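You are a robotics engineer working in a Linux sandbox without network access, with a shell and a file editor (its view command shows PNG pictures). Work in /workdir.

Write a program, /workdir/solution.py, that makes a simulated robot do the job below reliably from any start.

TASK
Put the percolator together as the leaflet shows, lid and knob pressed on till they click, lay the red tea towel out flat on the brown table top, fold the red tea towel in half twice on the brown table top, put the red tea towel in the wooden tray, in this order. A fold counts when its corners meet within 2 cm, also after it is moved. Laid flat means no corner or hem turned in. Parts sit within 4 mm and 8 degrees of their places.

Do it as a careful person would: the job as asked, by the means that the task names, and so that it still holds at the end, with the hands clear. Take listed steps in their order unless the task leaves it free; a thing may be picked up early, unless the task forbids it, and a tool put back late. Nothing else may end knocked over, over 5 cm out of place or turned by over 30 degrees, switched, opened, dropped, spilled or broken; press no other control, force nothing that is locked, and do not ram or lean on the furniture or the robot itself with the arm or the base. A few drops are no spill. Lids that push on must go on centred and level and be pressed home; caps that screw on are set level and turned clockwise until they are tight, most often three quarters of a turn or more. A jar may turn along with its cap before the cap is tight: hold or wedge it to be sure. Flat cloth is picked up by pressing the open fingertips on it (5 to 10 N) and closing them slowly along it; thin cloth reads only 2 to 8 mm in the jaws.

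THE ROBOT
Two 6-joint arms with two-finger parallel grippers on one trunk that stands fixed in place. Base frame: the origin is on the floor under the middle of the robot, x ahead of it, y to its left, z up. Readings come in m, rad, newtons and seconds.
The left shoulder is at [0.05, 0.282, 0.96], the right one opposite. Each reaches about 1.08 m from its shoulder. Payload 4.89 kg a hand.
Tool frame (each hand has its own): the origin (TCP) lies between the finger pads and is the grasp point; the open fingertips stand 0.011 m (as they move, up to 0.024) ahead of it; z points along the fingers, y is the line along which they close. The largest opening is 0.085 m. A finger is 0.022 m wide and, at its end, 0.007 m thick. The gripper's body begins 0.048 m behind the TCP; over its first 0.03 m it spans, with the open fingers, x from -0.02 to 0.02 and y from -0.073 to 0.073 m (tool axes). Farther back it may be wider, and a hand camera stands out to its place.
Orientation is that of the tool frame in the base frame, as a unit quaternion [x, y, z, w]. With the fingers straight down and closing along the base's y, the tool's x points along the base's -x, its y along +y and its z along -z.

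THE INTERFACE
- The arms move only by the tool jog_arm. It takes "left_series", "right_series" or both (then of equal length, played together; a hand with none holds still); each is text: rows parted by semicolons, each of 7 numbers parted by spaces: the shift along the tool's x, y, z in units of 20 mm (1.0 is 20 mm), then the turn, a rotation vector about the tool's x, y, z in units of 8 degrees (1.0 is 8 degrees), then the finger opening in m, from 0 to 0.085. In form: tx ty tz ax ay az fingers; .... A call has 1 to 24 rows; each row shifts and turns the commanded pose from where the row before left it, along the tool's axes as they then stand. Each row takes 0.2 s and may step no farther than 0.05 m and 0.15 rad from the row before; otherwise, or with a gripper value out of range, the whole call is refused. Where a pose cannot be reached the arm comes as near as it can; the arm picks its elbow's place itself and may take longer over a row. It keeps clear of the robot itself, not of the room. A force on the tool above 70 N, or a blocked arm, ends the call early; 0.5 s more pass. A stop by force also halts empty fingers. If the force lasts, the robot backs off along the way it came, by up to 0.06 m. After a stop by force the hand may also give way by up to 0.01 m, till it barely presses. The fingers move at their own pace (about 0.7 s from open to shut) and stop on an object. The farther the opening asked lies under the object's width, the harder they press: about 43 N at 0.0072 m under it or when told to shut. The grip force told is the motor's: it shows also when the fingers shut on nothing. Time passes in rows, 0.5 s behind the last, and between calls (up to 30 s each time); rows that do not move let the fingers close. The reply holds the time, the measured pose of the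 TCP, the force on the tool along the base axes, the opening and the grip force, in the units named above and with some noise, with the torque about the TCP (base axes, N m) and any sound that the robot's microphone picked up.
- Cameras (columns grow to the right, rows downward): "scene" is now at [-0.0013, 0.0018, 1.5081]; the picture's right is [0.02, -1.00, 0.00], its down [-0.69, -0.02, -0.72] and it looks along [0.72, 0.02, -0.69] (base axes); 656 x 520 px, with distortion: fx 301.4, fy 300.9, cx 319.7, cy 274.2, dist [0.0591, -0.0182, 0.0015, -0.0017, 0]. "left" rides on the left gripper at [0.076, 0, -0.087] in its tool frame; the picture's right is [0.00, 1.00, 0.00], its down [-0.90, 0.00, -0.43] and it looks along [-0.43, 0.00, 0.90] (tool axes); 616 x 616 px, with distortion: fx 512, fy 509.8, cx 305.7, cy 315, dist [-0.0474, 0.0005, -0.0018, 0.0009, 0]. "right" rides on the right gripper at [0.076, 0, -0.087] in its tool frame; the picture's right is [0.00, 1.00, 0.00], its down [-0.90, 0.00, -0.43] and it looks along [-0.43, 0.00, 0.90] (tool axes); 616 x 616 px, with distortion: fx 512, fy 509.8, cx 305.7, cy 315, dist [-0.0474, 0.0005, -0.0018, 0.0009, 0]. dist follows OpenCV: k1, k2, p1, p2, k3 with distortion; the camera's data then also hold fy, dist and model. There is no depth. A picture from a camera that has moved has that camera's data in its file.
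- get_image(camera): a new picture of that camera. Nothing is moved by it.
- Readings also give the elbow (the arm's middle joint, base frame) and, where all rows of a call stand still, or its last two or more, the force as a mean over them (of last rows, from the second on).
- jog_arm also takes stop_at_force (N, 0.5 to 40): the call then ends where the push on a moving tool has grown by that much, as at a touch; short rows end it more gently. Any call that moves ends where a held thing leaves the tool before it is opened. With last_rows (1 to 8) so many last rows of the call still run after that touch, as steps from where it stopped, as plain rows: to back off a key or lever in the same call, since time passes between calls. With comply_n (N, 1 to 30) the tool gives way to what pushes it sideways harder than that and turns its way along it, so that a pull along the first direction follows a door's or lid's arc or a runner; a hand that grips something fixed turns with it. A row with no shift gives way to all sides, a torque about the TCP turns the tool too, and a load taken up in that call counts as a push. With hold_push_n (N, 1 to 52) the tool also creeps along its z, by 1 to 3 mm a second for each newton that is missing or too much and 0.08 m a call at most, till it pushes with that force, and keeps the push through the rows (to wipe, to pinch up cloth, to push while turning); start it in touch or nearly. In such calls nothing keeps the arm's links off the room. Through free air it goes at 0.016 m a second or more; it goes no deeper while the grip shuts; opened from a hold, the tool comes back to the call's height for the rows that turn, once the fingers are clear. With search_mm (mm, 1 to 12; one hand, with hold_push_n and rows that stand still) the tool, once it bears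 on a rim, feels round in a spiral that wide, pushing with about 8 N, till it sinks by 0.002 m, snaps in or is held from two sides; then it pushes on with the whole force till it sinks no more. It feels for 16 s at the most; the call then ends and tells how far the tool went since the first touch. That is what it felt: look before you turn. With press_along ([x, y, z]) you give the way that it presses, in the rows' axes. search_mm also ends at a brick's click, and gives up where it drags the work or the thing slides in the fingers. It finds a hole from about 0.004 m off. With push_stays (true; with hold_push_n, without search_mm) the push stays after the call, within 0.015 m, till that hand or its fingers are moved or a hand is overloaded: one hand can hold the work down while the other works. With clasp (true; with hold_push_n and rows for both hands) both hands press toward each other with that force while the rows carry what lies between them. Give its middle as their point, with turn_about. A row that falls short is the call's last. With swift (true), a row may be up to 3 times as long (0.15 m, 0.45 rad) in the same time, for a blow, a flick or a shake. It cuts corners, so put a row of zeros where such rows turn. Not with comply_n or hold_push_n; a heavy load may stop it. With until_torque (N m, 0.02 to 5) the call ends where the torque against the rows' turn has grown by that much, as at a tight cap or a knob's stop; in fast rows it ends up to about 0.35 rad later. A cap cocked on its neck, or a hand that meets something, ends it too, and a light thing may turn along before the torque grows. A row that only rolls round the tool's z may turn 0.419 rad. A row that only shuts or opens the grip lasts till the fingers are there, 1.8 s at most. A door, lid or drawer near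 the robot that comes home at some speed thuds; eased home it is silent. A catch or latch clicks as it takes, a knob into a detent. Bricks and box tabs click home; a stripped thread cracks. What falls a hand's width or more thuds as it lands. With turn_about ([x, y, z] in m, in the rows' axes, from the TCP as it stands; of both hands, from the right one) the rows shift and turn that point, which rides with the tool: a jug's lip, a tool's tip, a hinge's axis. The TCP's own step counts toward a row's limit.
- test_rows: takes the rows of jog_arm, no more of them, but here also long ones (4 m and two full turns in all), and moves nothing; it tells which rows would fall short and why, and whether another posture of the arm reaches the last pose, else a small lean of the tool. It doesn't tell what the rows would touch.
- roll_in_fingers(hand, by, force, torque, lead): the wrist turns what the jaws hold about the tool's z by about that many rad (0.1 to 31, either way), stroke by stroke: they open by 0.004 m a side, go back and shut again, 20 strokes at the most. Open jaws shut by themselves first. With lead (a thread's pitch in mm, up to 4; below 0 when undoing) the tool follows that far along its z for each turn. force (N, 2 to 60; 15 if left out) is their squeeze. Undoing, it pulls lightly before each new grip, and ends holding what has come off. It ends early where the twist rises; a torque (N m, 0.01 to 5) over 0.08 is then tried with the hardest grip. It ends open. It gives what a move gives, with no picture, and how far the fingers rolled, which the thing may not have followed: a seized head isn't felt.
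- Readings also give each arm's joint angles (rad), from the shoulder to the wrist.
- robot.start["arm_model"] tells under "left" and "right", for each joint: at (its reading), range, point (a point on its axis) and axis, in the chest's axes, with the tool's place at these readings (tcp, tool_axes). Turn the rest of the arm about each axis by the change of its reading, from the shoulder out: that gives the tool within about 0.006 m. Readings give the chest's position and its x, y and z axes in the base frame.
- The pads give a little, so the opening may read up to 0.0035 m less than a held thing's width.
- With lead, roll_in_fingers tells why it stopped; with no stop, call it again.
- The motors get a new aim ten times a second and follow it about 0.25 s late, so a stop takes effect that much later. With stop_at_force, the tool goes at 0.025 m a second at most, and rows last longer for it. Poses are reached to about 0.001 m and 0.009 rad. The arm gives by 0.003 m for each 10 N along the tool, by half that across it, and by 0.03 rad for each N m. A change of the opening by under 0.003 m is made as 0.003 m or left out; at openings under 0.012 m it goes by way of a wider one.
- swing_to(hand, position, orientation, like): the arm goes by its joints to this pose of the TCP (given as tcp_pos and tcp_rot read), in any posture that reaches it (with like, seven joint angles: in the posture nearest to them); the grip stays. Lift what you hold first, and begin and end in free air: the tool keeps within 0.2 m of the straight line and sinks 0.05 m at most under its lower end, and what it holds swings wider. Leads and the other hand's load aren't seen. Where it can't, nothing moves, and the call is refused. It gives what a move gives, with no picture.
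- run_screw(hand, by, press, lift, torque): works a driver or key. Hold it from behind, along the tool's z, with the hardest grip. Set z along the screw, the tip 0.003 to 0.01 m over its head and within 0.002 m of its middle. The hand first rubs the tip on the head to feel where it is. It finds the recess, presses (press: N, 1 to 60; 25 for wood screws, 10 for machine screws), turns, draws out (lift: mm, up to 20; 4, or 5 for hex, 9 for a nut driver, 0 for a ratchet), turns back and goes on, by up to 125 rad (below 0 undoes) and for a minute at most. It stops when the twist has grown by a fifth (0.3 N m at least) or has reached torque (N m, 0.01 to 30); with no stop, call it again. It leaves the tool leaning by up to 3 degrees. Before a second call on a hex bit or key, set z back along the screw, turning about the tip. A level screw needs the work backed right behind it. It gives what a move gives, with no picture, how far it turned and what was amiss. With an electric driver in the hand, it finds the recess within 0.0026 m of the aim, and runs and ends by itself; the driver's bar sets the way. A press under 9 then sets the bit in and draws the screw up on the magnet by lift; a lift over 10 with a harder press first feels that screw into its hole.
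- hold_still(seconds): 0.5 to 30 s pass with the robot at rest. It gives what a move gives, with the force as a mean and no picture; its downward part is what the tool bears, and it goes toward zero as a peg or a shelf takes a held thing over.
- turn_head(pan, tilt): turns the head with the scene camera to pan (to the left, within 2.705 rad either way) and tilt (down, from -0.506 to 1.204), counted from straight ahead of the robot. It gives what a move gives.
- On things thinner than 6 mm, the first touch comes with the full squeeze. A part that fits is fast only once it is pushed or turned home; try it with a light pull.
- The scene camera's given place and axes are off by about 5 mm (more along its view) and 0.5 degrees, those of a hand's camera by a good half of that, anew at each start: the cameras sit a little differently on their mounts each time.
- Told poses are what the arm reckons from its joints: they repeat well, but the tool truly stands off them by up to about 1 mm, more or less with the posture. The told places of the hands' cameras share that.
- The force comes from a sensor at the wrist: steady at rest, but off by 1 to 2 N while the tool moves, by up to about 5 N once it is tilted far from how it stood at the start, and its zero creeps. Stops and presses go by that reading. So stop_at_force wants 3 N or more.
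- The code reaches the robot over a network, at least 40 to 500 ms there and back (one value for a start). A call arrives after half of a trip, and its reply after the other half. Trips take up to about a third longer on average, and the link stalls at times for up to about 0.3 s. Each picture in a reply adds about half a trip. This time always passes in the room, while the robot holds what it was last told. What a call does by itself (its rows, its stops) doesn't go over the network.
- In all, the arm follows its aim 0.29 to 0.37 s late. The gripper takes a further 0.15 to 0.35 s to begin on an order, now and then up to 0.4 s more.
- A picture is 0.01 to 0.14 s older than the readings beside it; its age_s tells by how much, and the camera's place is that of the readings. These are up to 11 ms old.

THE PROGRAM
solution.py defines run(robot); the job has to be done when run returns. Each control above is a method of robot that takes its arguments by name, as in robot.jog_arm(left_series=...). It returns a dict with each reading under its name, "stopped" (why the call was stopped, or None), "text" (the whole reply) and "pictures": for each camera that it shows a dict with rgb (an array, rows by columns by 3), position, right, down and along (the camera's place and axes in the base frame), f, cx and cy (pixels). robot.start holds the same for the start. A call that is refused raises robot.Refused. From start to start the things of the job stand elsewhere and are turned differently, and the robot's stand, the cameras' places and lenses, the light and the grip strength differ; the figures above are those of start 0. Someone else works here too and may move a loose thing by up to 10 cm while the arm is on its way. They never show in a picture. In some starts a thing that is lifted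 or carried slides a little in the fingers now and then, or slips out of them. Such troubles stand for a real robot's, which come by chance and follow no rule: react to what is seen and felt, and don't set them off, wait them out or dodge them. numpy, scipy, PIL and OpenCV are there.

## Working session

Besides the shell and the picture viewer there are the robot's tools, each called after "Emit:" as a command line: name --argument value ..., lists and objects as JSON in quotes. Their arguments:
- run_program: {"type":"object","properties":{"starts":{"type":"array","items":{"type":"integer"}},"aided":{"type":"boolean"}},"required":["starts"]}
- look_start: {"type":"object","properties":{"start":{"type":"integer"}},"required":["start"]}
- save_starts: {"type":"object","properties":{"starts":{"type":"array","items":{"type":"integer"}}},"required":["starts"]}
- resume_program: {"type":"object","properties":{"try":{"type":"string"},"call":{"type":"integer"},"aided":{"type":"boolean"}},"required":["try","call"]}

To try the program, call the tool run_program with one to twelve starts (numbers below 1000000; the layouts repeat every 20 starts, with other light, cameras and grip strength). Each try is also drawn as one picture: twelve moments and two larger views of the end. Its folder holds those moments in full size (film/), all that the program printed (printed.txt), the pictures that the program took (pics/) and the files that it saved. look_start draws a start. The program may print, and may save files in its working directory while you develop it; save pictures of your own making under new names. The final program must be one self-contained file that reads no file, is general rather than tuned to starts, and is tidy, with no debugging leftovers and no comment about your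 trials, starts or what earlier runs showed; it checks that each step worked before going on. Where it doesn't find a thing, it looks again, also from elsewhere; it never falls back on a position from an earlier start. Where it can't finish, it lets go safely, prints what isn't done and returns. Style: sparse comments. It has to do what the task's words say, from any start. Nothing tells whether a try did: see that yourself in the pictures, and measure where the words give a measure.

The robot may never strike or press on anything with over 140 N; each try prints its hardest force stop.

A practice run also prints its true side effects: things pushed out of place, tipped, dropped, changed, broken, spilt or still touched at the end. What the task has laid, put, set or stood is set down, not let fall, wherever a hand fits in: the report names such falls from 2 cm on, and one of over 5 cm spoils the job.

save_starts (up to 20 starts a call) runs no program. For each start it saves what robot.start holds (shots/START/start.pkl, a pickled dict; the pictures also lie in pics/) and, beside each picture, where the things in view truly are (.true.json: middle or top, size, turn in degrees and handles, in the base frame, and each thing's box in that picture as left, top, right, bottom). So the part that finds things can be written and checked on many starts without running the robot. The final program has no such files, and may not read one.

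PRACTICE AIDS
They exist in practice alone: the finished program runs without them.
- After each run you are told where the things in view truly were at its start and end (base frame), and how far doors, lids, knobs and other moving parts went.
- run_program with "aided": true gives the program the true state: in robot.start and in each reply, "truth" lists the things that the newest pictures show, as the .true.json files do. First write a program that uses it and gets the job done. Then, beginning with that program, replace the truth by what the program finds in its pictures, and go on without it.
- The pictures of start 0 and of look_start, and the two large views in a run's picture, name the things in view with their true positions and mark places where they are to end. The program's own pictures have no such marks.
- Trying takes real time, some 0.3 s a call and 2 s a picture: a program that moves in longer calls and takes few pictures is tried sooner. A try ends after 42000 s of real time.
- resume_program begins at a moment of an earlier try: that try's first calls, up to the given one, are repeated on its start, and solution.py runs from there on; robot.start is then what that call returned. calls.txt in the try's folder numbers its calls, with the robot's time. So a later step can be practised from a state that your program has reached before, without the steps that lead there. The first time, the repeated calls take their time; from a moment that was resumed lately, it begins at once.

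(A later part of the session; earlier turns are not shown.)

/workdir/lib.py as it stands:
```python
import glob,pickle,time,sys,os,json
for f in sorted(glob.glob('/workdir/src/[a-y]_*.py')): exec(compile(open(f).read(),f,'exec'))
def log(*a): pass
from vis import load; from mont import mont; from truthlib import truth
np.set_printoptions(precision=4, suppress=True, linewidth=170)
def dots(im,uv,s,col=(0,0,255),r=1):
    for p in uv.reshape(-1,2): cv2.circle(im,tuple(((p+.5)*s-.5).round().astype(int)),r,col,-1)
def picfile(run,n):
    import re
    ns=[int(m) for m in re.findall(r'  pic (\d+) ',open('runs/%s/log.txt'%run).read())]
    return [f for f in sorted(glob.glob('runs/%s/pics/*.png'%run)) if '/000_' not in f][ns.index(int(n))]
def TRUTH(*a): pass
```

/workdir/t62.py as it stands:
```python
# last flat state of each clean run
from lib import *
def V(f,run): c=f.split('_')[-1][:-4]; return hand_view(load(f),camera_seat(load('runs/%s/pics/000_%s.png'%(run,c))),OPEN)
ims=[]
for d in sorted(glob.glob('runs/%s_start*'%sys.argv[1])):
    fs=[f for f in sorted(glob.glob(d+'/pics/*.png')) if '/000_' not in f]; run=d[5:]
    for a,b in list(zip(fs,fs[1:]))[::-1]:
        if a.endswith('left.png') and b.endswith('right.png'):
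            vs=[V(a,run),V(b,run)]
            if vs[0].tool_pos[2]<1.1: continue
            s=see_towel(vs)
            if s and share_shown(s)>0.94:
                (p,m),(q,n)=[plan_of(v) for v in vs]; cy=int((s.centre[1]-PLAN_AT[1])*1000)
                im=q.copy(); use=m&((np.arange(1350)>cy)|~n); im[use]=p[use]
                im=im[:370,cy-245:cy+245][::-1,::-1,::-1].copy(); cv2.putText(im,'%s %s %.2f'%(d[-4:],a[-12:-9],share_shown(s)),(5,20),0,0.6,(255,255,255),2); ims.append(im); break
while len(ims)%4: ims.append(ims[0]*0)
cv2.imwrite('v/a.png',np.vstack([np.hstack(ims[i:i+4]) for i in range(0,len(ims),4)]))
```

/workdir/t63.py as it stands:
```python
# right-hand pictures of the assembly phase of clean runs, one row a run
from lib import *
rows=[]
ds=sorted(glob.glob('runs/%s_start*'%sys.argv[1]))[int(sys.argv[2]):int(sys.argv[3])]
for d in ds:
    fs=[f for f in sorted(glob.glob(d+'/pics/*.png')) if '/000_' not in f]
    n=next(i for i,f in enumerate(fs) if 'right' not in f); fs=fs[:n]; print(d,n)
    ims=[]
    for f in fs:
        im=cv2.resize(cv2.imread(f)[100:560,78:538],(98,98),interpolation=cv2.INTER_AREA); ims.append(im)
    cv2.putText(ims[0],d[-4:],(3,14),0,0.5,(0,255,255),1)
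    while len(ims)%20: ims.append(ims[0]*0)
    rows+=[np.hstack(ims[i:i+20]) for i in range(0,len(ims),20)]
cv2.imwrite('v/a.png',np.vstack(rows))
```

```bash
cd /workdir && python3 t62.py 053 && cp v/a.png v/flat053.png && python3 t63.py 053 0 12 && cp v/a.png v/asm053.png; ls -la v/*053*
```

```text
runs/053_start1024 23
runs/053_start1025 24
runs/053_start1026 27
runs/053_start1027 20
runs/053_start1028 36
-rw-r--r-- 1 agent agent 2879698 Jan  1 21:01 v/flat053.pngTraceback (most recent call last):
  File "/workdir/t63.py", line 7, in <module>
    n=next(i for i,f in enumerate(fs) if 'right' not in f); fs=fs[:n]; print(d,n)
StopIteration
```

```bash
cd /workdir && cat src/e_pot.py
```

```text
# Putting the percolator together

# grip: the width held; opening: the jaws before and after; tips: the fingertips' height over the part's foot;
# entry, seat: the height of its foot over the table where it meets its place and where it is home
Job = namedtuple("Job", "shape grip opening tips entry seat clicks")
JOBS = [Job(STEM, 0.008, 0.03, 0.092, 0.012, 0.004, False), Job(BASKET, 0.014, 0.026, 0.0292, 0.120, 0.065, False),
        Job(DISC, 0.016, 0.034, 0.005, 0.120, 0.103, False), Job(LID, 0.018, 0.038, 0.0195, 0.125, 0.1186, True),
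        Job(KNOB, 0.03, 0.048, 0.010, 0.1476, 0.137, True)]
LID_SEAT = JOBS[3].seat
LEAFLET_X = 1.06
# For the parts that can tip over: the tilt at which they lie, and their grips as (height on the axis, width, roll of the hand)
TIPPED = {STEM.name: (100, [(0.083, 0.008, 0), (0.035, 0.008, 0)]), BASKET.name: (90, [(0.021, 0.058, 0), (0.019, 0.038, 90)]),
          KNOB.name: (90, [(0.016, 0.03, 0), (0.013, 0.026, 90)])}


def hand_balls(width):
    """The hand as balls (x, y, z, radius) in the tool frame."""
    y, tip = width / 2, tip_ahead(width)
    half = [(x, y + 0.004, z, 0.006) for x in (-0.006, 0.006) for z in (tip - 0.006, tip - 0.018)]
    half += [(0, y + 0.006, tip - 0.035, 0.014), (0, y + 0.018, tip - 0.052, 0.018), (0, 0.053, -0.065, 0.02), (0, 0.02, -0.068, 0.022)]
    middle = [(0, 0, -0.11, 0.045), (0, 0, -0.16, 0.045), (0.045, 0, -0.1, 0.02), (0.08, 0.012, -0.095, 0.022), (0.08, -0.012, -0.095, 0.022)]
    return np.array(half + [(x, -y, z, r) for x, y, z, r in half] + middle)


def clearance(pos, R, width, posts):
    """The least gap between the hand and upright posts (x, y, radius, height)."""
    balls, posts = hand_balls(width), np.array(posts)
    centres = (pos + balls[:, :3] @ R.T)[:, None]
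    beside, above = norm(centres[..., :2] - posts[:, :2]) - posts[:, 2], centres[..., 2] - TABLE - posts[:, 3]
    return (np.hypot(np.maximum(beside, 0), np.maximum(above, 0)) - balls[:, 3:]).min()


def spout_heading(view, foot):
    red, yellow, light = balanced(view)
    dark = ((light < np.median(light) - 0.3) & (np.abs(red) < 0.2) & (np.abs(yellow) < 0.2)).astype(np.float32)
    body = view.without(pot_hull(foot))
    angles = np.arange(0, 360, 2)
    score = 0
    for image, outline in ((painted(view, "blue"), [(0.062, 0.078), (0.068, 0.088), (0.074, 0.1), (0.078, 0.11)]),
                           (dark, [(-0.058, 0.11), (-0.07, 0.11), (-0.078, 0.1), (-0.078, 0.08), (-0.078, 0.06), (-0.068, 0.04)])):
        uv = view.project(np.stack([foot + np.c_[r * toward(angles), np.full(len(angles), h)] for r, h in outline], 1))
        score = score + ((sample(image, uv) - 0.3) * body.sees(uv)).mean(1)
    return angles[ndi.gaussian_filter1d(score, 2, mode="wrap").argmax()]


def right_edge(view):
    """Where the table ends on the right: the wood's grain runs along y, so the first sharp change along y is its edge."""
    ys = np.arange(-0.36, -0.66, -0.002)
    uv = view.project(np.stack([*np.meshgrid(np.arange(0.66, 0.92, 0.004), ys), np.full((len(ys), 65), TABLE)], -1))
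    tone, seen = sample(view.tone, uv), view.sees(uv)
    both = seen[3:] & seen[:-3]
    share = (both & (norm(tone[3:] - tone[:-3]) > 0.5)).sum(1) / np.maximum(both.sum(1), 15)
    ends = np.flatnonzero((share > 0.7) | (both.sum(1) < 15))
    return ys[ends[0] if len(ends) else -1]


class Assembly:
    def __init__(self, rig):
        self.rig, self.hand = rig, rig.right
        self.places, self.spout, self.stem_off, self.done = {}, 0.0, np.zeros(3), []
        self.taken_at, self.fallen = None, None

    def pot_posts(self):
        pot = self.places[POT.name][:2]
        return [(*pot, 0.05, 0.135), (*pot, 0.016, 0.165 if KNOB in self.done else 0.135)] + [
            (*(pot + r * toward(self.spout)), 0.014, 0.122) for r in (-0.078, -0.06, 0.06, 0.078)]

    def posts(self, without):
        return self.pot_posts() + [(*self.places[s.name][:2], s.radius, s.top) for s in PARTS if s is not without and s not in self.done]

    def travel(self, pos, R, width=None, height=0.2):
        hand = self.hand
        z = max(TABLE + height, min(hand.pos[2], pos[2]))
        hand.move((np.r_[hand.pos[:2], max(z, hand.pos[2])],), (np.r_[pos[:2], max(z, pos[2])], R, width), (pos,))

    def locate(self, view, shape, span=None):
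        """Finds a thing on the table, anywhere or within span of its last place, and notes where it stands."""
        xs, ys = ((0.62, 1.05), (-0.6, 0.3)) if span is None else self.places[shape.name][:2, None] + [-span, span]
        lidded = shape is POT and LID in self.done
        found = find_on_table(view, LID if lidded else shape, xs, ys, LID_SEAT * lidded)
        log("locate", shape.name, span, found.foot, round(found.share, 2))
        if found.share < (0.64 if span is None else 0.58):
            return None
        self.places[shape.name] = at(found.foot)
        if shape is POT and span is None:
            self.spout = spout_heading(view, at(found.foot))
        return found.foot - UP * LID_SEAT * lidded

    def look_past_pot(self):
        return self.hand.look().without(pot_hull(self.places[POT.name]))

    def lookouts(self, shape):
        """Views of the table from one place after another, first of where this thing was."""
        spots = [(0.7, -0.3, 0), (0.83, -0.3, 10), (0.82, -0.05, 10), (0.7, -0.04, 0), (0.7, 0.14, 0), (0.7, -0.46, 0),
                 (0.84, -0.46, 10), (0.76, -0.18, 5)]
        if shape.name in self.places:
            x, y = self.places[shape.name][:2]
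            spots.insert(0, (np.clip(x - 0.03, 0.68, 0.84), y, 3))
        for x, y, lean in spots:
            self.travel(at((x, y), 0.31), tool(0, lean), OPEN if self.hand.asked > 0 else None)
            yield self.hand.look() if shape is POT else self.look_past_pot()

    def find(self, *missing):
        for view in self.lookouts(missing[0]):
            missing = [shape for shape in missing if self.locate(view, shape) is None]
            if not missing:
                return
        raise Trouble("the %s was not found standing on the table" % missing[0].name)

    def examine(self, shape, foot, axis, heights):
        """Looks from two sides at a part that seems to lie about there, and notes how it lies; False if it isn't there."""
        hand, views, middle = self.hand, [], foot + axis * shape.top / 2
        in_pot = norm(foot[:2] - self.places[POT.name][:2]) < 0.01
        for side in (-1, 1):
            self.travel(*hand.leaning(middle + [-0.06, 0.055 * side, 0.19], tool()), OPEN)
            views.append(hand.look() if in_pot else self.look_past_pot())
        for look in [STEM_TOP] if in_pot and shape is STEM else looks_of(shape):
            found = find_fallen(views, look, *(foot[:2, None] + [-0.042, 0.042]), heights)
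            log("examine", shape.name, found.foot, found.axis, round(np.degrees(np.arccos(found.axis[2]))), round(found.share, 2), TRUTH(shape))
            if found.share > (0.7 if look is BASKET else 0.54):
                break
        else:
            return False
        if shape.name in MOUTHS:
            if found.axis[2] < 0.7 and not in_pot:
                ahead = unit(found.axis[:2] * np.sign(found.axis[:2] @ toward(hand.bearing(middle))))
                self.travel(*hand.leaning(at(middle[:2] - 0.11 * ahead, 0.2), tool(heading(ahead), 12)))
                views.append(self.look_past_pot())
            found = right_way_round(views[-1], shape, found)
        self.places[shape.name] = at(found.foot)
        self.fallen = found if in_pot or found.foot[2] > TABLE + 0.004 or found.axis[2] < 0.99 else None
        return True

    def trace(self, shape):
        """Looks over the table for a part that the fingers have missed or lost; True if it is there."""
        for view in self.lookouts(shape):
            guesses = [find_on_table(view, shape, (FRONT, LEAFLET_X), (-0.6, 0.3))] + [
                find_fallen([view], look, (FRONT, LEAFLET_X - 0.06), (-0.55, 0.12), (0, 0.004), self.posts(shape)) for look in looks_of(shape)]
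            foot, axis, share = max(guesses, key=lambda guess: guess.share)
            log("fallen?", foot, axis, round(share, 2))
            if share > 0.55 and self.examine(shape, foot, axis, (0, 0.02)):
                return True
        return False

    def lies_askew(self, job, felt_home):
        """Whether a part that isn't on the table lies in the pot, but not in its place."""
        shape, pot = job.shape, self.places[POT.name]
        self.travel(at(pot, 0.21), tool(self.hand.bearing(pot), 10), job.opening)
        if self.seated(job):
            return False
        if self.examine(shape, at(pot, job.seat), UP, (job.seat - 0.002, 0.01 if shape is STEM else 0.15)):
            return self.fallen.axis[2] < 0.99 or norm(self.fallen.foot - at(pot, job.seat)) > 0.006
        if not felt_home:
            raise Trouble("the %s was not found" % shape.name)
        return False

    def held_at(self, job, foot, R, axis=UP):
        return foot + axis * (job.tips + tip_drop(tipped_to(axis).T @ R, job.grip))

    def plan(self, job, foot, axis):
        """The tool's axes for taking the part and for setting it in the pot."""
        hand, pot = self.hand, self.places[POT.name]
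        options = []
        for lean in (10, 18, 26, 34):
            for swing in (0, 20, -20, 40, -40, 60, -60, 80, -80, 100, -100):
                R = tipped_to(axis) @ tool(hand.bearing(foot) + swing, lean)
                grasp = self.held_at(job, foot, R, axis)
                gap = min(clearance(grasp + axis * h, R, job.opening, self.posts(job.shape)) for h in (0, 0.03, 0.06))
                if gap > -0.01:
                    options.append((lean / 10 + abs(swing) / 50 + 400 * max(0, 0.015 - gap), lean, grasp, R))
        for _, lean, grasp, R in sorted(options, key=lambda o: o[0]):
            over = tool(hand.bearing(pot), lean)
            if hand.reaches((grasp, R), (grasp + UP * 0.17, R), (self.held_at(job, pot + UP * (max(job.entry, 0.125) + 0.05), over), over)):
                return R, over
        raise Trouble("the %s is out of reach" % job.shape.name)

    def take(self, job):
        """Grips the part; gives the axes to carry it with and its pose in the tool, or None."""
        hand, shape = self.hand, job.shape
        fallen, self.fallen = self.fallen, None
        foot, axis = fallen[:2] if fallen else (self.places[shape.name], UP)
        R, over = self.plan(job, foot, axis)
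        self.travel(foot + axis * (shape.top + 0.045), R, job.opening)
        foot = foot if fallen else self.locate(hand.look(), shape, 0.02)
        if foot is None:
            return None
        grasp = self.held_at(job, foot, R, axis)
        hand.settle(self.held_at(job._replace(tips=shape.top + 0.004, grip=job.opening), foot, R, axis), R)
        hand.feel(grasp)
        log("down", (hand.pos - grasp) * 1000, hand.force)
        if norm(hand.pos - grasp) < 0.003 and abs(hand.grip(0) - job.grip) < 0.005:
            self.taken_at = grasp, R
            return over, Pose(hand.R.T @ (foot - hand.pos), hand.R.T @ axis, 1.0)
        hand.grip(job.opening)
        return None

    def has_room(self, shape, pos, R, width):
        """Whether the hand can come to this pose from above and along its fingers, beside this part."""
        posts = self.posts(shape) + [(FRONT + 50, 0, 50, -0.008), (LEAFLET_X + 50, 0, 50, 0.3)]
        way = [(pos - back * R[:, 2], R) for back in (0, 0.02, 0.045)] + [(pos + UP * 0.05, R), (at(pos - 0.06 * R[:, 2], 0.25), R)]
        return all(clearance(*pose, width, posts) > 0.003 for pose in way) and self.hand.reaches(*way)

    def free_places(self, shape, tilt, yaws):
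        """The feet and axes with which the part can rest near the table's edge at this tilt, the best first."""
        posts, found = np.array(self.posts(shape)), []
        for spot, yaw in product(grid((FRONT + 0.07, FRONT + 0.22), (-0.42, -0.12), (TABLE, TABLE), 0.03), yaws):
            foot, axes = spot + UP * shape.radius * toward(tilt)[1], turn(UP, yaw) @ turn(Y, tilt)
            line = np.linspace(foot, foot + shape.top * axes[:, 2], 5)[:, :2]
            room = min((norm(line[:, None] - posts[:, :2]) - posts[:, 2]).min(), 0.09)
            if room > 0.045 and line[-1, 0] > FRONT + 0.03 and -0.45 < line[-1, 1] < -0.1:
                found.append((line[-2, 0] - 4 * room, foot, axes))
        return [place[1:] for place in sorted(found, key=lambda place: place[0])[:40]]

    def grips_on(self, shape, fallen, grip, lean):
        """The poses in which the hand can take the fallen part at this lean to its axis, each with the part's axes."""
        height, width, roll = grip
        for flip, spin in product((0, 180), sorted(range(-168, 181, 12), key=abs)):
            own = turn(UP, heading(fallen.axis)) @ turn(Y, np.degrees(np.arccos(fallen.axis[2]))) @ turn(UP, spin)
            R = own @ tool(0, lean, roll + flip)
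            grasp = fallen.foot + height * fallen.axis - R[:, 2] * (tip_ahead(width) - 0.008)
            lift = max(0, TABLE + 0.001 + tip_drop(R, width + 0.006) - grasp[2])
            if abs(R[2, 1]) < 0.42 and lift < 0.01 and self.has_room(shape, grasp + UP * lift, R, width + 0.02):
                yield grasp + UP * lift, R, own

    def plan_righting(self, shape, fallen):
        """A grip on the fallen part and the pose that stands it on a free place, or else lays it there."""
        tilt, grips = TIPPED[shape.name]
        standing, lying = self.free_places(shape, 0, (0, 30, -30)), self.free_places(shape, tilt, (180, 135, -135, 90, -90))
        ways = [(standing, grips[0], lean) for lean in (66, 55, 78)]
        leans = sorted(range(70, 161, 15), key=lambda lean: abs(lean - 95 + 30 * fallen.axis[2]))
        ways += [(lying, grip, lean) for grip in grips for lean in ([90] if grip[2] else leans)]
        for places, grip, lean in ways:
            for grasp, R, own in islice(self.grips_on(shape, fallen, grip, lean), 3):
                for foot, axes in places:
                    down, final = foot + axes @ own.T @ (grasp - fallen.foot), axes @ own.T @ R
                    if down[2] - tip_drop(final, grip[1]) > TABLE and self.has_room(shape, down, final, grip[1] + 0.02):
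                        return grip[1], (grasp, R), (down, final), foot
        raise Trouble("the fallen %s is out of reach" % shape.name)

    def swing(self, pos, R, width=None):
        """Travels to a steeply leaning pose; the arm may fall short on the way, so the hand waits above till it is there."""
        hand = self.hand
        hand.move((at(hand.pos, max(hand.pos[2] - TABLE, 0.24)),))
        if not (any(hand.move((at(pos, 0.24), R, width)) for _ in range(3)) and hand.move((pos, R))):
            raise Trouble("the arm does not come round")

    def turn_up(self, shape):
        """Takes a part that has tipped over a step toward standing."""
        hand, fallen, self.fallen = self.hand, self.fallen, None
        width, (grasp, R), (down, final), foot = self.plan_righting(shape, fallen)
        log("right", grasp, hand.angles(grasp, R), down, hand.angles(down, final), foot, final @ R.T @ fallen.axis)
        self.rig.left.move((at((0.55, 0.5), 0.38),))
        self.swing(grasp - 0.045 * R[:, 2], R, width + 0.02)
        hand.settle(grasp - 0.03 * R[:, 2], R)
        hand.feel(grasp)
        log("down", (hand.pos - grasp) * 1000, hand.force)
        if abs(hand.grip(0) - width) < 0.005:
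            SHOT("across", [hand])
            self.swing(down + UP * 0.014, final)
            if abs(hand.width - width) < 0.005:
                self.places[shape.name] = at(foot)
                SHOT("upright", [hand])
                hand.feel(down - UP * 0.008, 0.008)
                log("stood", (hand.pos - down) * 1000, hand.force, TRUTH(shape))
        hand.grip(width + 0.02)
        hand.shift(-0.045 * hand.R[:, 2], speed=0.08)

    def in_hand(self, view, shape, held):
        """The part's pose in the tool as the picture shows it, for it may have slid."""
        plain = shape._replace(rings=[(r, h, 0, whole) for r, h, _, whole in shape.rings])
        best = held._replace(share=0.5)
        for slant in (0, 5, -5, 11, -11):
            T = turn(Y, slant)
            feet = view.tool_pos + (T @ held.foot + grid((-0.006, 0.006), (0, 0), (-0.003, 0.009), 0.001)) @ view.tool_R.T
            found = best_fit(view, plain, feet, 0.002, axis=view.tool_R @ T @ held.axis, shift=0.002, lift=0.002, tilt=0.04)
            if found.share > best.share:
                best = Pose(view.tool_R.T @ (found.foot - view.tool_pos), view.tool_R.T @ found.axis, found.share)
            if best.share > 0.62:
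                break
        log("held", (best.foot - held.foot) * 1000, np.degrees(best.axis - held.axis), round(best.share, 2))
        return best

    def press(self, push):
        hand = self.hand
        self.rig.play({hand: [(hand.pos, hand.R, 0)] * 5}, hold_push_n=push, press_along=list(-hand.R[2]))
        log("press", push, hand.pos, hand.force, hand.width)

    def insert(self, job, R, held):
        """Brings the held part to its seat; False if it left the fingers on the way."""
        hand, shape = self.hand, job.shape
        for nudge in (0 * X, 0 * X, X, -X, Y, -Y):
            for _ in range(3):
                over = self.places[POT.name] + UP * (max(job.entry, 0.125) + 0.045) - R @ held.foot
                self.travel(over, R, height=over[2] - TABLE)
                if abs(hand.width - job.grip) > 0.005:
                    return False
                view = hand.look()
                held = self.in_hand(view, shape, held)
                view.hide(edges_of(shape, view.tool_pos + view.tool_R @ held.foot, view.tool_R @ held.axis, view.pos)[0], 3)
                pot = self.locate(view, POT, 0.012)
                if pot is not None:
                    break
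                self.find(POT)
            else:
                raise Trouble("the pot was not found")
            upright = Rot.align_vectors([UP], [R @ held.axis])[0].as_matrix() @ R
            base = pot + 0.002 * nudge + self.stem_off * (shape in (BASKET, DISC)) - upright @ held.foot
            hand.settle(base + UP * (job.entry + 0.005), upright)
            rest, snaps = hand.force[2], self.rig.snaps
            if hand.feel(base + UP * max(job.entry - 0.006, job.seat - 0.004), 0.01) and job.entry - job.seat > 0.003:
                hand.feel(base + UP * (job.seat - 0.005), 0.02)
            log("in", (hand.pos - base) * 1000, hand.force)
            if abs(hand.width - job.grip) > 0.005:
                return False
            if job.clicks:
                self.press(20)
            if self.rig.snaps > snaps or hand.pos[2] - base[2] < job.seat + (0.004 if job.clicks else 0.008):
                for push in (35, 46) * job.clicks:
                    if self.rig.snaps == snaps:
                        self.press(push)
                hand.bear(rest + 1)
                hand.grip(job.grip + 0.008)
                hand.move((at(hand.pos, max(0.125, job.seat + shape.top) + 0.06),))
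                if job.clicks and self.rig.snaps == snaps:
                    self.push_home(job)
                return True
            hand.bear(rest)
        raise Trouble("the %s would not go into its place" % shape.name)

    def push_home(self, job):
        """Presses on the part's top with the shut fingers."""
        hand, pot = self.hand, self.places[POT.name]
        R = tool(hand.bearing(pot), 10)
        top = at(pot, job.seat + job.shape.top + tip_drop(R, 0)) - R[:, 2] * [1, 1, 0] * tip_ahead(0)
        hand.move((top + UP * 0.015, R, 0))
        rest = hand.force[2]
        hand.feel(top - UP * 0.005)
        self.press(52)
        hand.bear(rest)
        hand.move((hand.pos + UP * 0.04, None, job.opening))

    def seated(self, job):
        """Looks whether the part sits in its place."""
        view, shape = self.hand.look(), job.shape
        pot = self.places[POT.name]
        if not job.clicks:
            pot = fit_shape(view, POT, pot, lift=0.002).foot
        found = best_fit(view, shape, grid(*(pot[:2, None] + [-0.005, 0.005]), [pot[2] + job.seat] * 2, 0.0007), 0.002, lift=0.001)
        off = (found.foot - pot) * [1, 1, 0]
        log("seated", (found.foot - pot) * 1000, round(found.share, 2), TRUTH(shape))
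        if shape in (STEM, BASKET) and found.share > 0.45:
            self.stem_off = off
        return found.share > (0.35 if shape is STEM else 0.5) and norm(off) < 0.005

    def fit(self, job):
        self.fallen = None
        for _ in range(8):
            felt_home = False
            if self.fallen and self.fallen.axis[2] < 0.8 and job.shape.name in TIPPED:
                self.turn_up(job.shape)
            else:
                taken = self.take(job)
                felt_home = taken and self.insert(job, *taken)
                if felt_home and self.seated(job):
                    return
            self.hand.move((at(self.hand.pos, 0.22), None, job.opening))
            if not self.trace(job.shape) and not self.lies_askew(job, felt_home):
                return self.push_home(job) if job.clicks else None
        raise Trouble("the %s is not in its place" % job.shape.name)

    def put_down(self):
        """Sets a part that is still in the hand back where it was taken."""
        hand = self.hand
        if hand.asked == 0 and hand.width > 0.004:
            if self.taken_at:
                grasp, R = self.taken_at
                self.travel(grasp + UP * 0.03, R, height=0.3)
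                hand.feel(grasp - UP * 0.01)
            hand.grip(hand.width + 0.012)
            hand.shift(UP * 0.06, speed=0.08)

    def run(self):
        self.find(POT, *PARTS)
        for job in JOBS:
            log("==", job.shape.name)
            self.fit(job)
            self.done.append(job.shape)
        self.taken_at = None

    def slide(self, goal):
        """Leads the finished percolator over the table by its knob, with a light pull that also tries the knob and the lid."""
        hand, job = self.hand, JOBS[-1]
        for _ in range(4):
            pot = self.places[POT.name]
            R = next((R for R in (tool(hand.bearing(pot), lean) for lean in (10, 18, 26))
                      if hand.reaches((at(pot, 0.24), R), (at(goal, 0.24), R))), tool(hand.bearing(pot), 34))
            self.travel(at(pot, 0.215), R, job.opening, 0.215)
            pot = self.locate(hand.look(), POT, 0.02)
            if pot is None:
                self.find(POT)
                continue
            grasp = self.held_at(job, pot + UP * job.seat, R)
            hand.settle(grasp + UP * 0.022, R)
            hand.feel(grasp)
            rest = hand.force[2]
            fast = abs(hand.grip(0) - job.grip) < 0.005 and hand.bear(rest - 2.5)
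            log("pull", fast, hand.force, (hand.pos - grasp) * 1000)
            if fast:
                hand.shift(at(goal) - at(pot), speed=0.07)
                self.places[POT.name] = at(pot + hand.pos - grasp)
                log("slid", hand.force, (hand.pos - grasp) * 1000)
            else:
                hand.feel(grasp - UP * 0.003)
            hand.bear(rest + 1)
            hand.grip(job.opening)
            hand.move((at(hand.pos, 0.215),))
            if not fast:
                self.push_home(job)
            elif self.locate(hand.look(), POT, 0.01) is not None and self.seated(job) and norm(self.places[POT.name] - at(goal)) < 0.015:
                return
        raise Trouble("the percolator's lid and knob don't hold")

    def make_room(self):
        """Sets the percolator aside; gives the place where it stood."""
        home = self.places[POT.name]
        self.travel(at((0.74, -0.46), 0.31), tool(), OPEN)
        edge = right_edge(self.hand.look())
        log("edge", edge)
        self.slide((min(home[0], 0.85), min(home[1], max(edge + 0.075, -0.46))))
        return home
```

View /workdir/v/flat053.png

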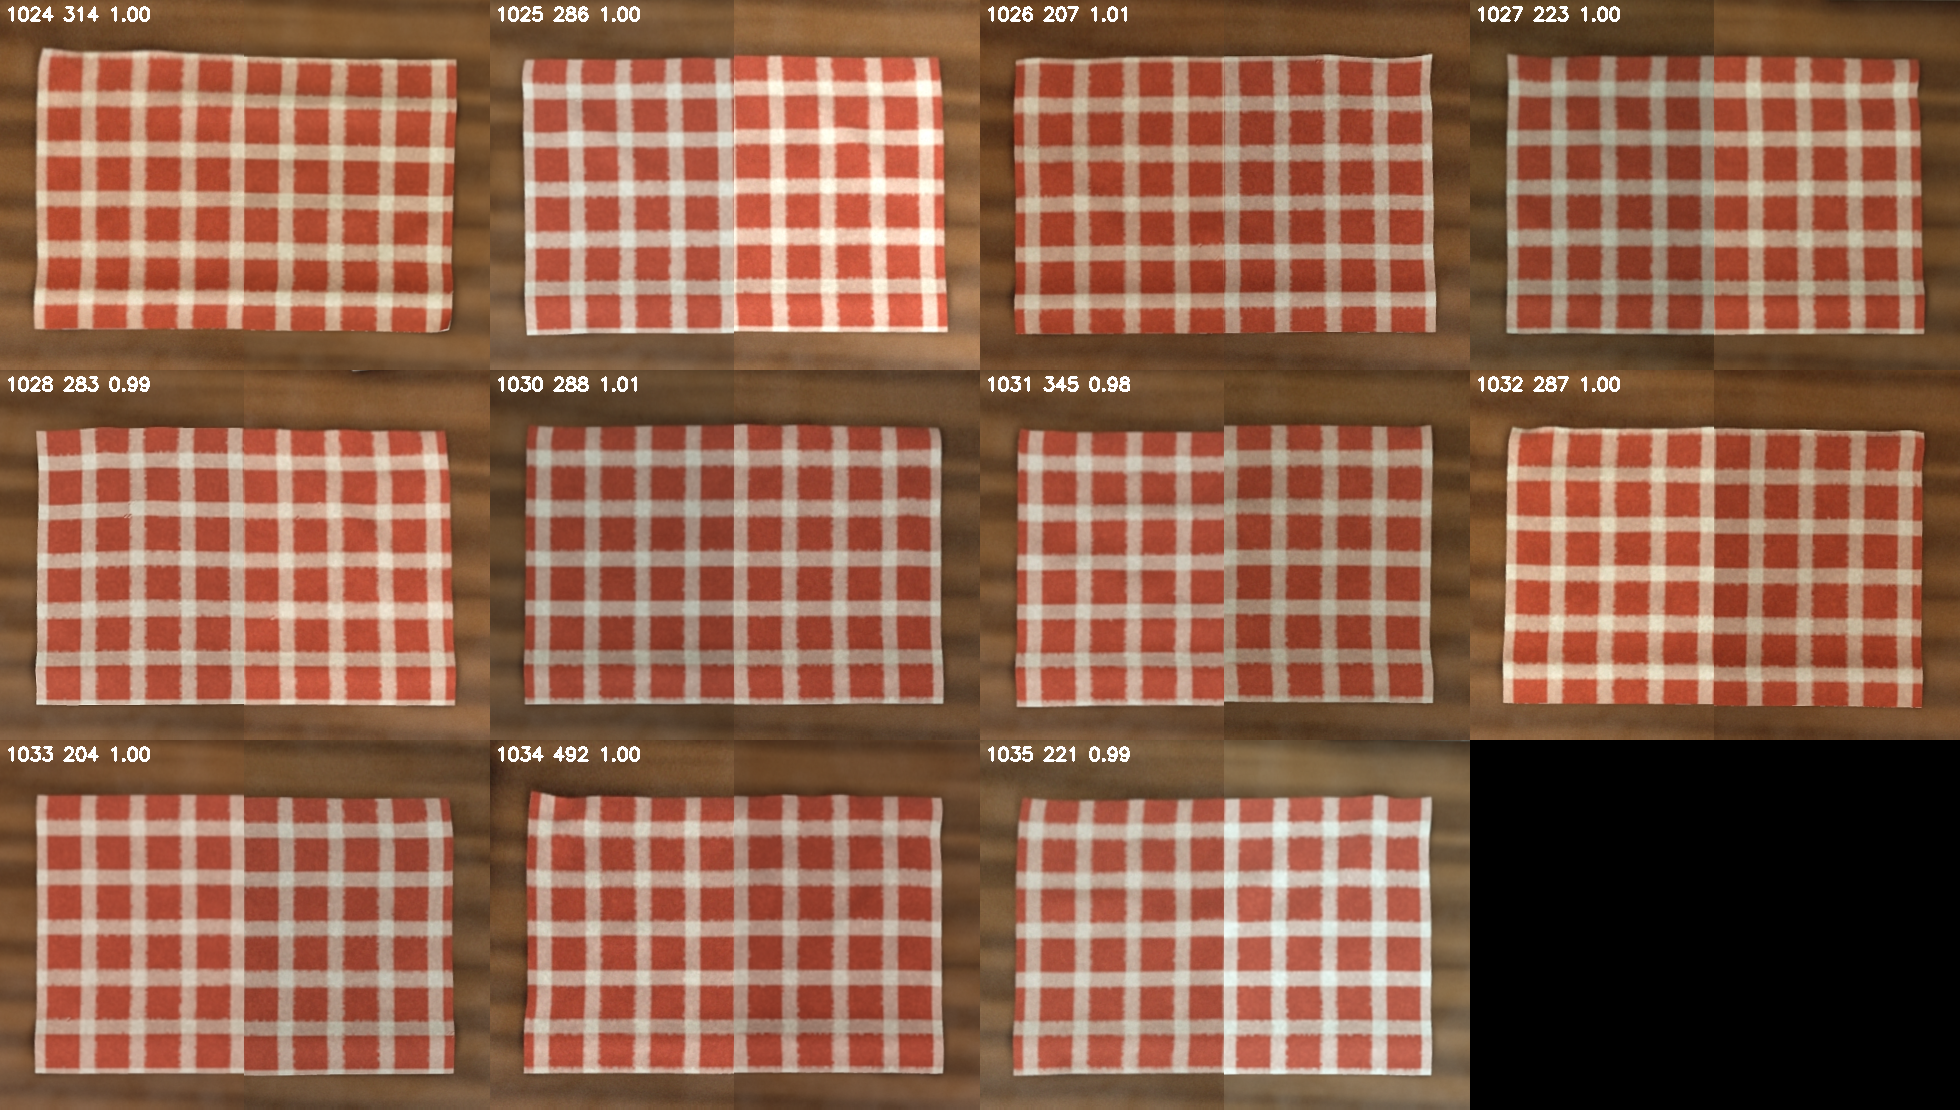

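```bash
cd /workdir && cat t63.py && cat src/d_rig.py
```

```text
# right-hand pictures of the assembly phase of clean runs, one row a run
from lib import *
rows=[]
ds=sorted(glob.glob('runs/%s_start*'%sys.argv[1]))[int(sys.argv[2]):int(sys.argv[3])]
for d in ds:
    fs=[f for f in sorted(glob.glob(d+'/pics/*.png')) if '/000_' not in f]
    n=next(i for i,f in enumerate(fs) if 'right' not in f); fs=fs[:n]; print(d,n)
    ims=[]
    for f in fs:
        im=cv2.resize(cv2.imread(f)[100:560,78:538],(98,98),interpolation=cv2.INTER_AREA); ims.append(im)
    cv2.putText(ims[0],d[-4:],(3,14),0,0.5,(0,255,255),1)
    while len(ims)%20: ims.append(ims[0]*0)
    rows+=[np.hstack(ims[i:i+20]) for i in range(0,len(ims),20)]
cv2.imwrite('v/a.png',np.vstack(rows))


# Moving the robot

def axes_of(angles):
    return Rot.from_rotvec(angles[:3], degrees=True).as_matrix() @ tool(angles[3])


class Rig:
    def __init__(self, robot):
        self.robot, self.reply, self.snaps = robot, robot.start, 0
        self.left, self.right = Hand(self, "left"), Hand(self, "right")

    def play(self, paths, **options):
        """Sends rows of (place, axes, opening) for one hand or both; True if nothing stopped them."""
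        last = {hand: (hand.pos, hand.R) for hand in paths}
        count = len(next(iter(paths.values())))
        size = int(np.ceil(count / np.ceil(count / 24)))
        for first in range(0, count, size):
            series = {}
            for hand, path in paths.items():
                rows = []
                for pos, R, hand.asked in path[first:first + size]:
                    pos0, R0 = last[hand]
                    spin = Rot.from_matrix(R0.T @ R).as_rotvec(degrees=True)
                    rows.append(" ".join("%.5f" % v for v in (*(R0.T @ (pos - pos0) / 0.02), *(spin / 8), hand.asked)))
                    last[hand] = pos, R
                series[hand.name + "_series"] = "; ".join(rows)
            self.reply = self.robot.jog_arm(**series, **options)
            self.snaps += "snap" in self.reply["text"]
            if self.reply["stopped"] or "out of reach" in self.reply["text"]:
                return False
        return True

    def glide(self, routes, speed=0.22, ease=0.4, **options):
        """Leads the hands together through their waypoints (place, axes, opening); what is None or left out stays."""
        knots = {}
        for hand, route in routes.items():
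            knots[hand] = [(hand.pos, hand.R, hand.asked)]
            for stop in route:
                knots[hand].append(tuple(old if new is None else new for old, new in zip(knots[hand][-1], (*stop, None, None))))
        poses = {hand: np.array([np.r_[pos, hand.angles(pos, R)] for pos, R, _ in k]) for hand, k in knots.items()}
        steps = np.diff(list(poses.values()), axis=1)
        legs = np.maximum(norm(steps[..., :3]) / speed, (norm(steps[..., 3:6]) + np.abs(steps[..., 6])) / 40).max(0) + 1e-3
        count = int(np.ceil((legs.sum() + ease) / 0.2))
        pace = np.minimum(1, np.minimum(np.arange(count) + 0.5, count - 0.5 - np.arange(count)) * 0.2 / max(ease, 1e-3))
        pace = pace if pace.sum() * 0.2 >= legs.sum() else np.ones(count)
        along = np.interp(np.cumsum(pace) / pace.sum() * legs.sum(), np.r_[0, np.cumsum(legs)], np.arange(len(legs) + 1))
        paths = {hand: [] for hand in routes}
        for hand, k in poses.items():
            for s in along:
                i = min(int(s), len(legs) - 1)
                x = k[i] + (k[i + 1] - k[i]) * (s - i)
                paths[hand].append((x[:3], axes_of(x[3:]), knots[hand][i + 1][2]))
        return self.play(paths, **options)

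    def wait(self, seconds=0.5):
        self.reply = self.robot.hold_still(seconds=seconds)

    def scene(self):
        return View(self.robot.get_image(camera="scene")["pictures"]["scene"])


class Hand:
    def __init__(self, rig, name):
        self.rig, self.name, self.asked = rig, name, OPEN
        self.side = 1 if name == "left" else -1
        self.chain = Chain(rig.reply["arm_model"][name], np.array(rig.reply["chest position"]))
        self.seat = camera_seat(rig.reply["pictures"][name])

    def reading(self, key):
        return np.array(self.rig.reply[self.name + "_" + key], float)

    pos = property(lambda self: self.reading("tcp_pos"))
    R = property(lambda self: Rot.from_quat(self.reading("tcp_rot")).as_matrix())
    width = property(lambda self: float(self.reading("width")))
    force = property(lambda self: self.reading("contact_force"))

    def look(self):
        picture = self.rig.robot.get_image(camera=self.name)["pictures"][self.name]
        if self.seat is None and self.width > OPEN - 0.001:
            self.seat = camera_seat(picture)
        return hand_view(picture, self.seat or (MOUNT_AT, MOUNT), self.width)

    def bearing(self, xy):
        return heading(np.asarray(xy[:2]) - self.chain.point[0, :2])

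    def angles(self, pos, R):
        """The axes as a tilt (rotation vector) after a yaw, in degrees; the yaw is counted the way the wrist gets there."""
        tilt = Rot.align_vectors([R[:, 2]], [-UP])[0]
        middle = self.bearing(pos) + 10 * self.side
        return np.r_[tilt.as_rotvec(degrees=True), middle + (heading(tilt.inv().apply(-R[:, 0])) - middle + 180) % 360 - 180]

    def reaches(self, *poses):
        q = self.reading("joint angles")[self.chain.used]
        for pos, R in poses:
            roll = self.side * (self.angles(pos, R)[3] - self.bearing(pos)) - 10
            q = self.chain.solve(pos, R, np.r_[q[:5], np.radians(roll)])
            if q is None or abs(roll) > 168:
                return False
        return True

    def leaning(self, pos, R):
        """The pose, with the fingers tipped away from the shoulder as far as the reach asks."""
        axis = np.r_[-left_of(toward(self.bearing(pos))), 0]
        tipped = [turn(axis, lean) @ R for lean in range(0, 50, 8)]
        return pos, next((T for T in tipped if self.reaches((pos, T))), tipped[-1])

    def move(self, *route, **options):
        return self.rig.glide({self: route}, **options)

    def shift(self, by, **options):
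        return self.move((self.pos + by,), **options)

    def settle(self, pos, R):
        self.move((pos, R), speed=0.12)
        if norm(self.pos - pos) > 0.0012:
            self.move((pos, R), speed=0.12, ease=0.2)

    def feel(self, pos, speed=0.025, force=4):
        """Goes straight toward pos; True if it got there without a touch."""
        return self.move((pos,), speed=speed, ease=0, stop_at_force=force)

    def bear(self, force):
        """Rises or sinks a little, till the wrist reads this upward force; True if it does."""
        for _ in range(3):
            extra = self.force[2] - force
            if abs(extra) < 1.2:
                break
            self.shift(UP * 0.00055 * extra, speed=0.03, ease=0.2)
        return abs(self.force[2] - force) < 1.5

    def grip(self, width):
        self.rig.play({self: [(self.pos, self.R, width)]})
        return self.width
```

```bash
cd /workdir && sed -i "s/n=next(i for i,f in enumerate(fs) if 'right' not in f)/n=next((i for i,f in enumerate(fs) if 'right' not in f),len(fs))/" t63.py && python3 t63.py 053 0 12
```

```text
runs/053_start1024 23
runs/053_start1025 24
runs/053_start1026 27
runs/053_start1027 20
runs/053_start1028 36
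runs/053_start1029 12
runs/053_start1030 24
runs/053_start1031 24
runs/053_start1032 20
runs/053_start1033 22
runs/053_start1034 27
runs/053_start1035 23
```

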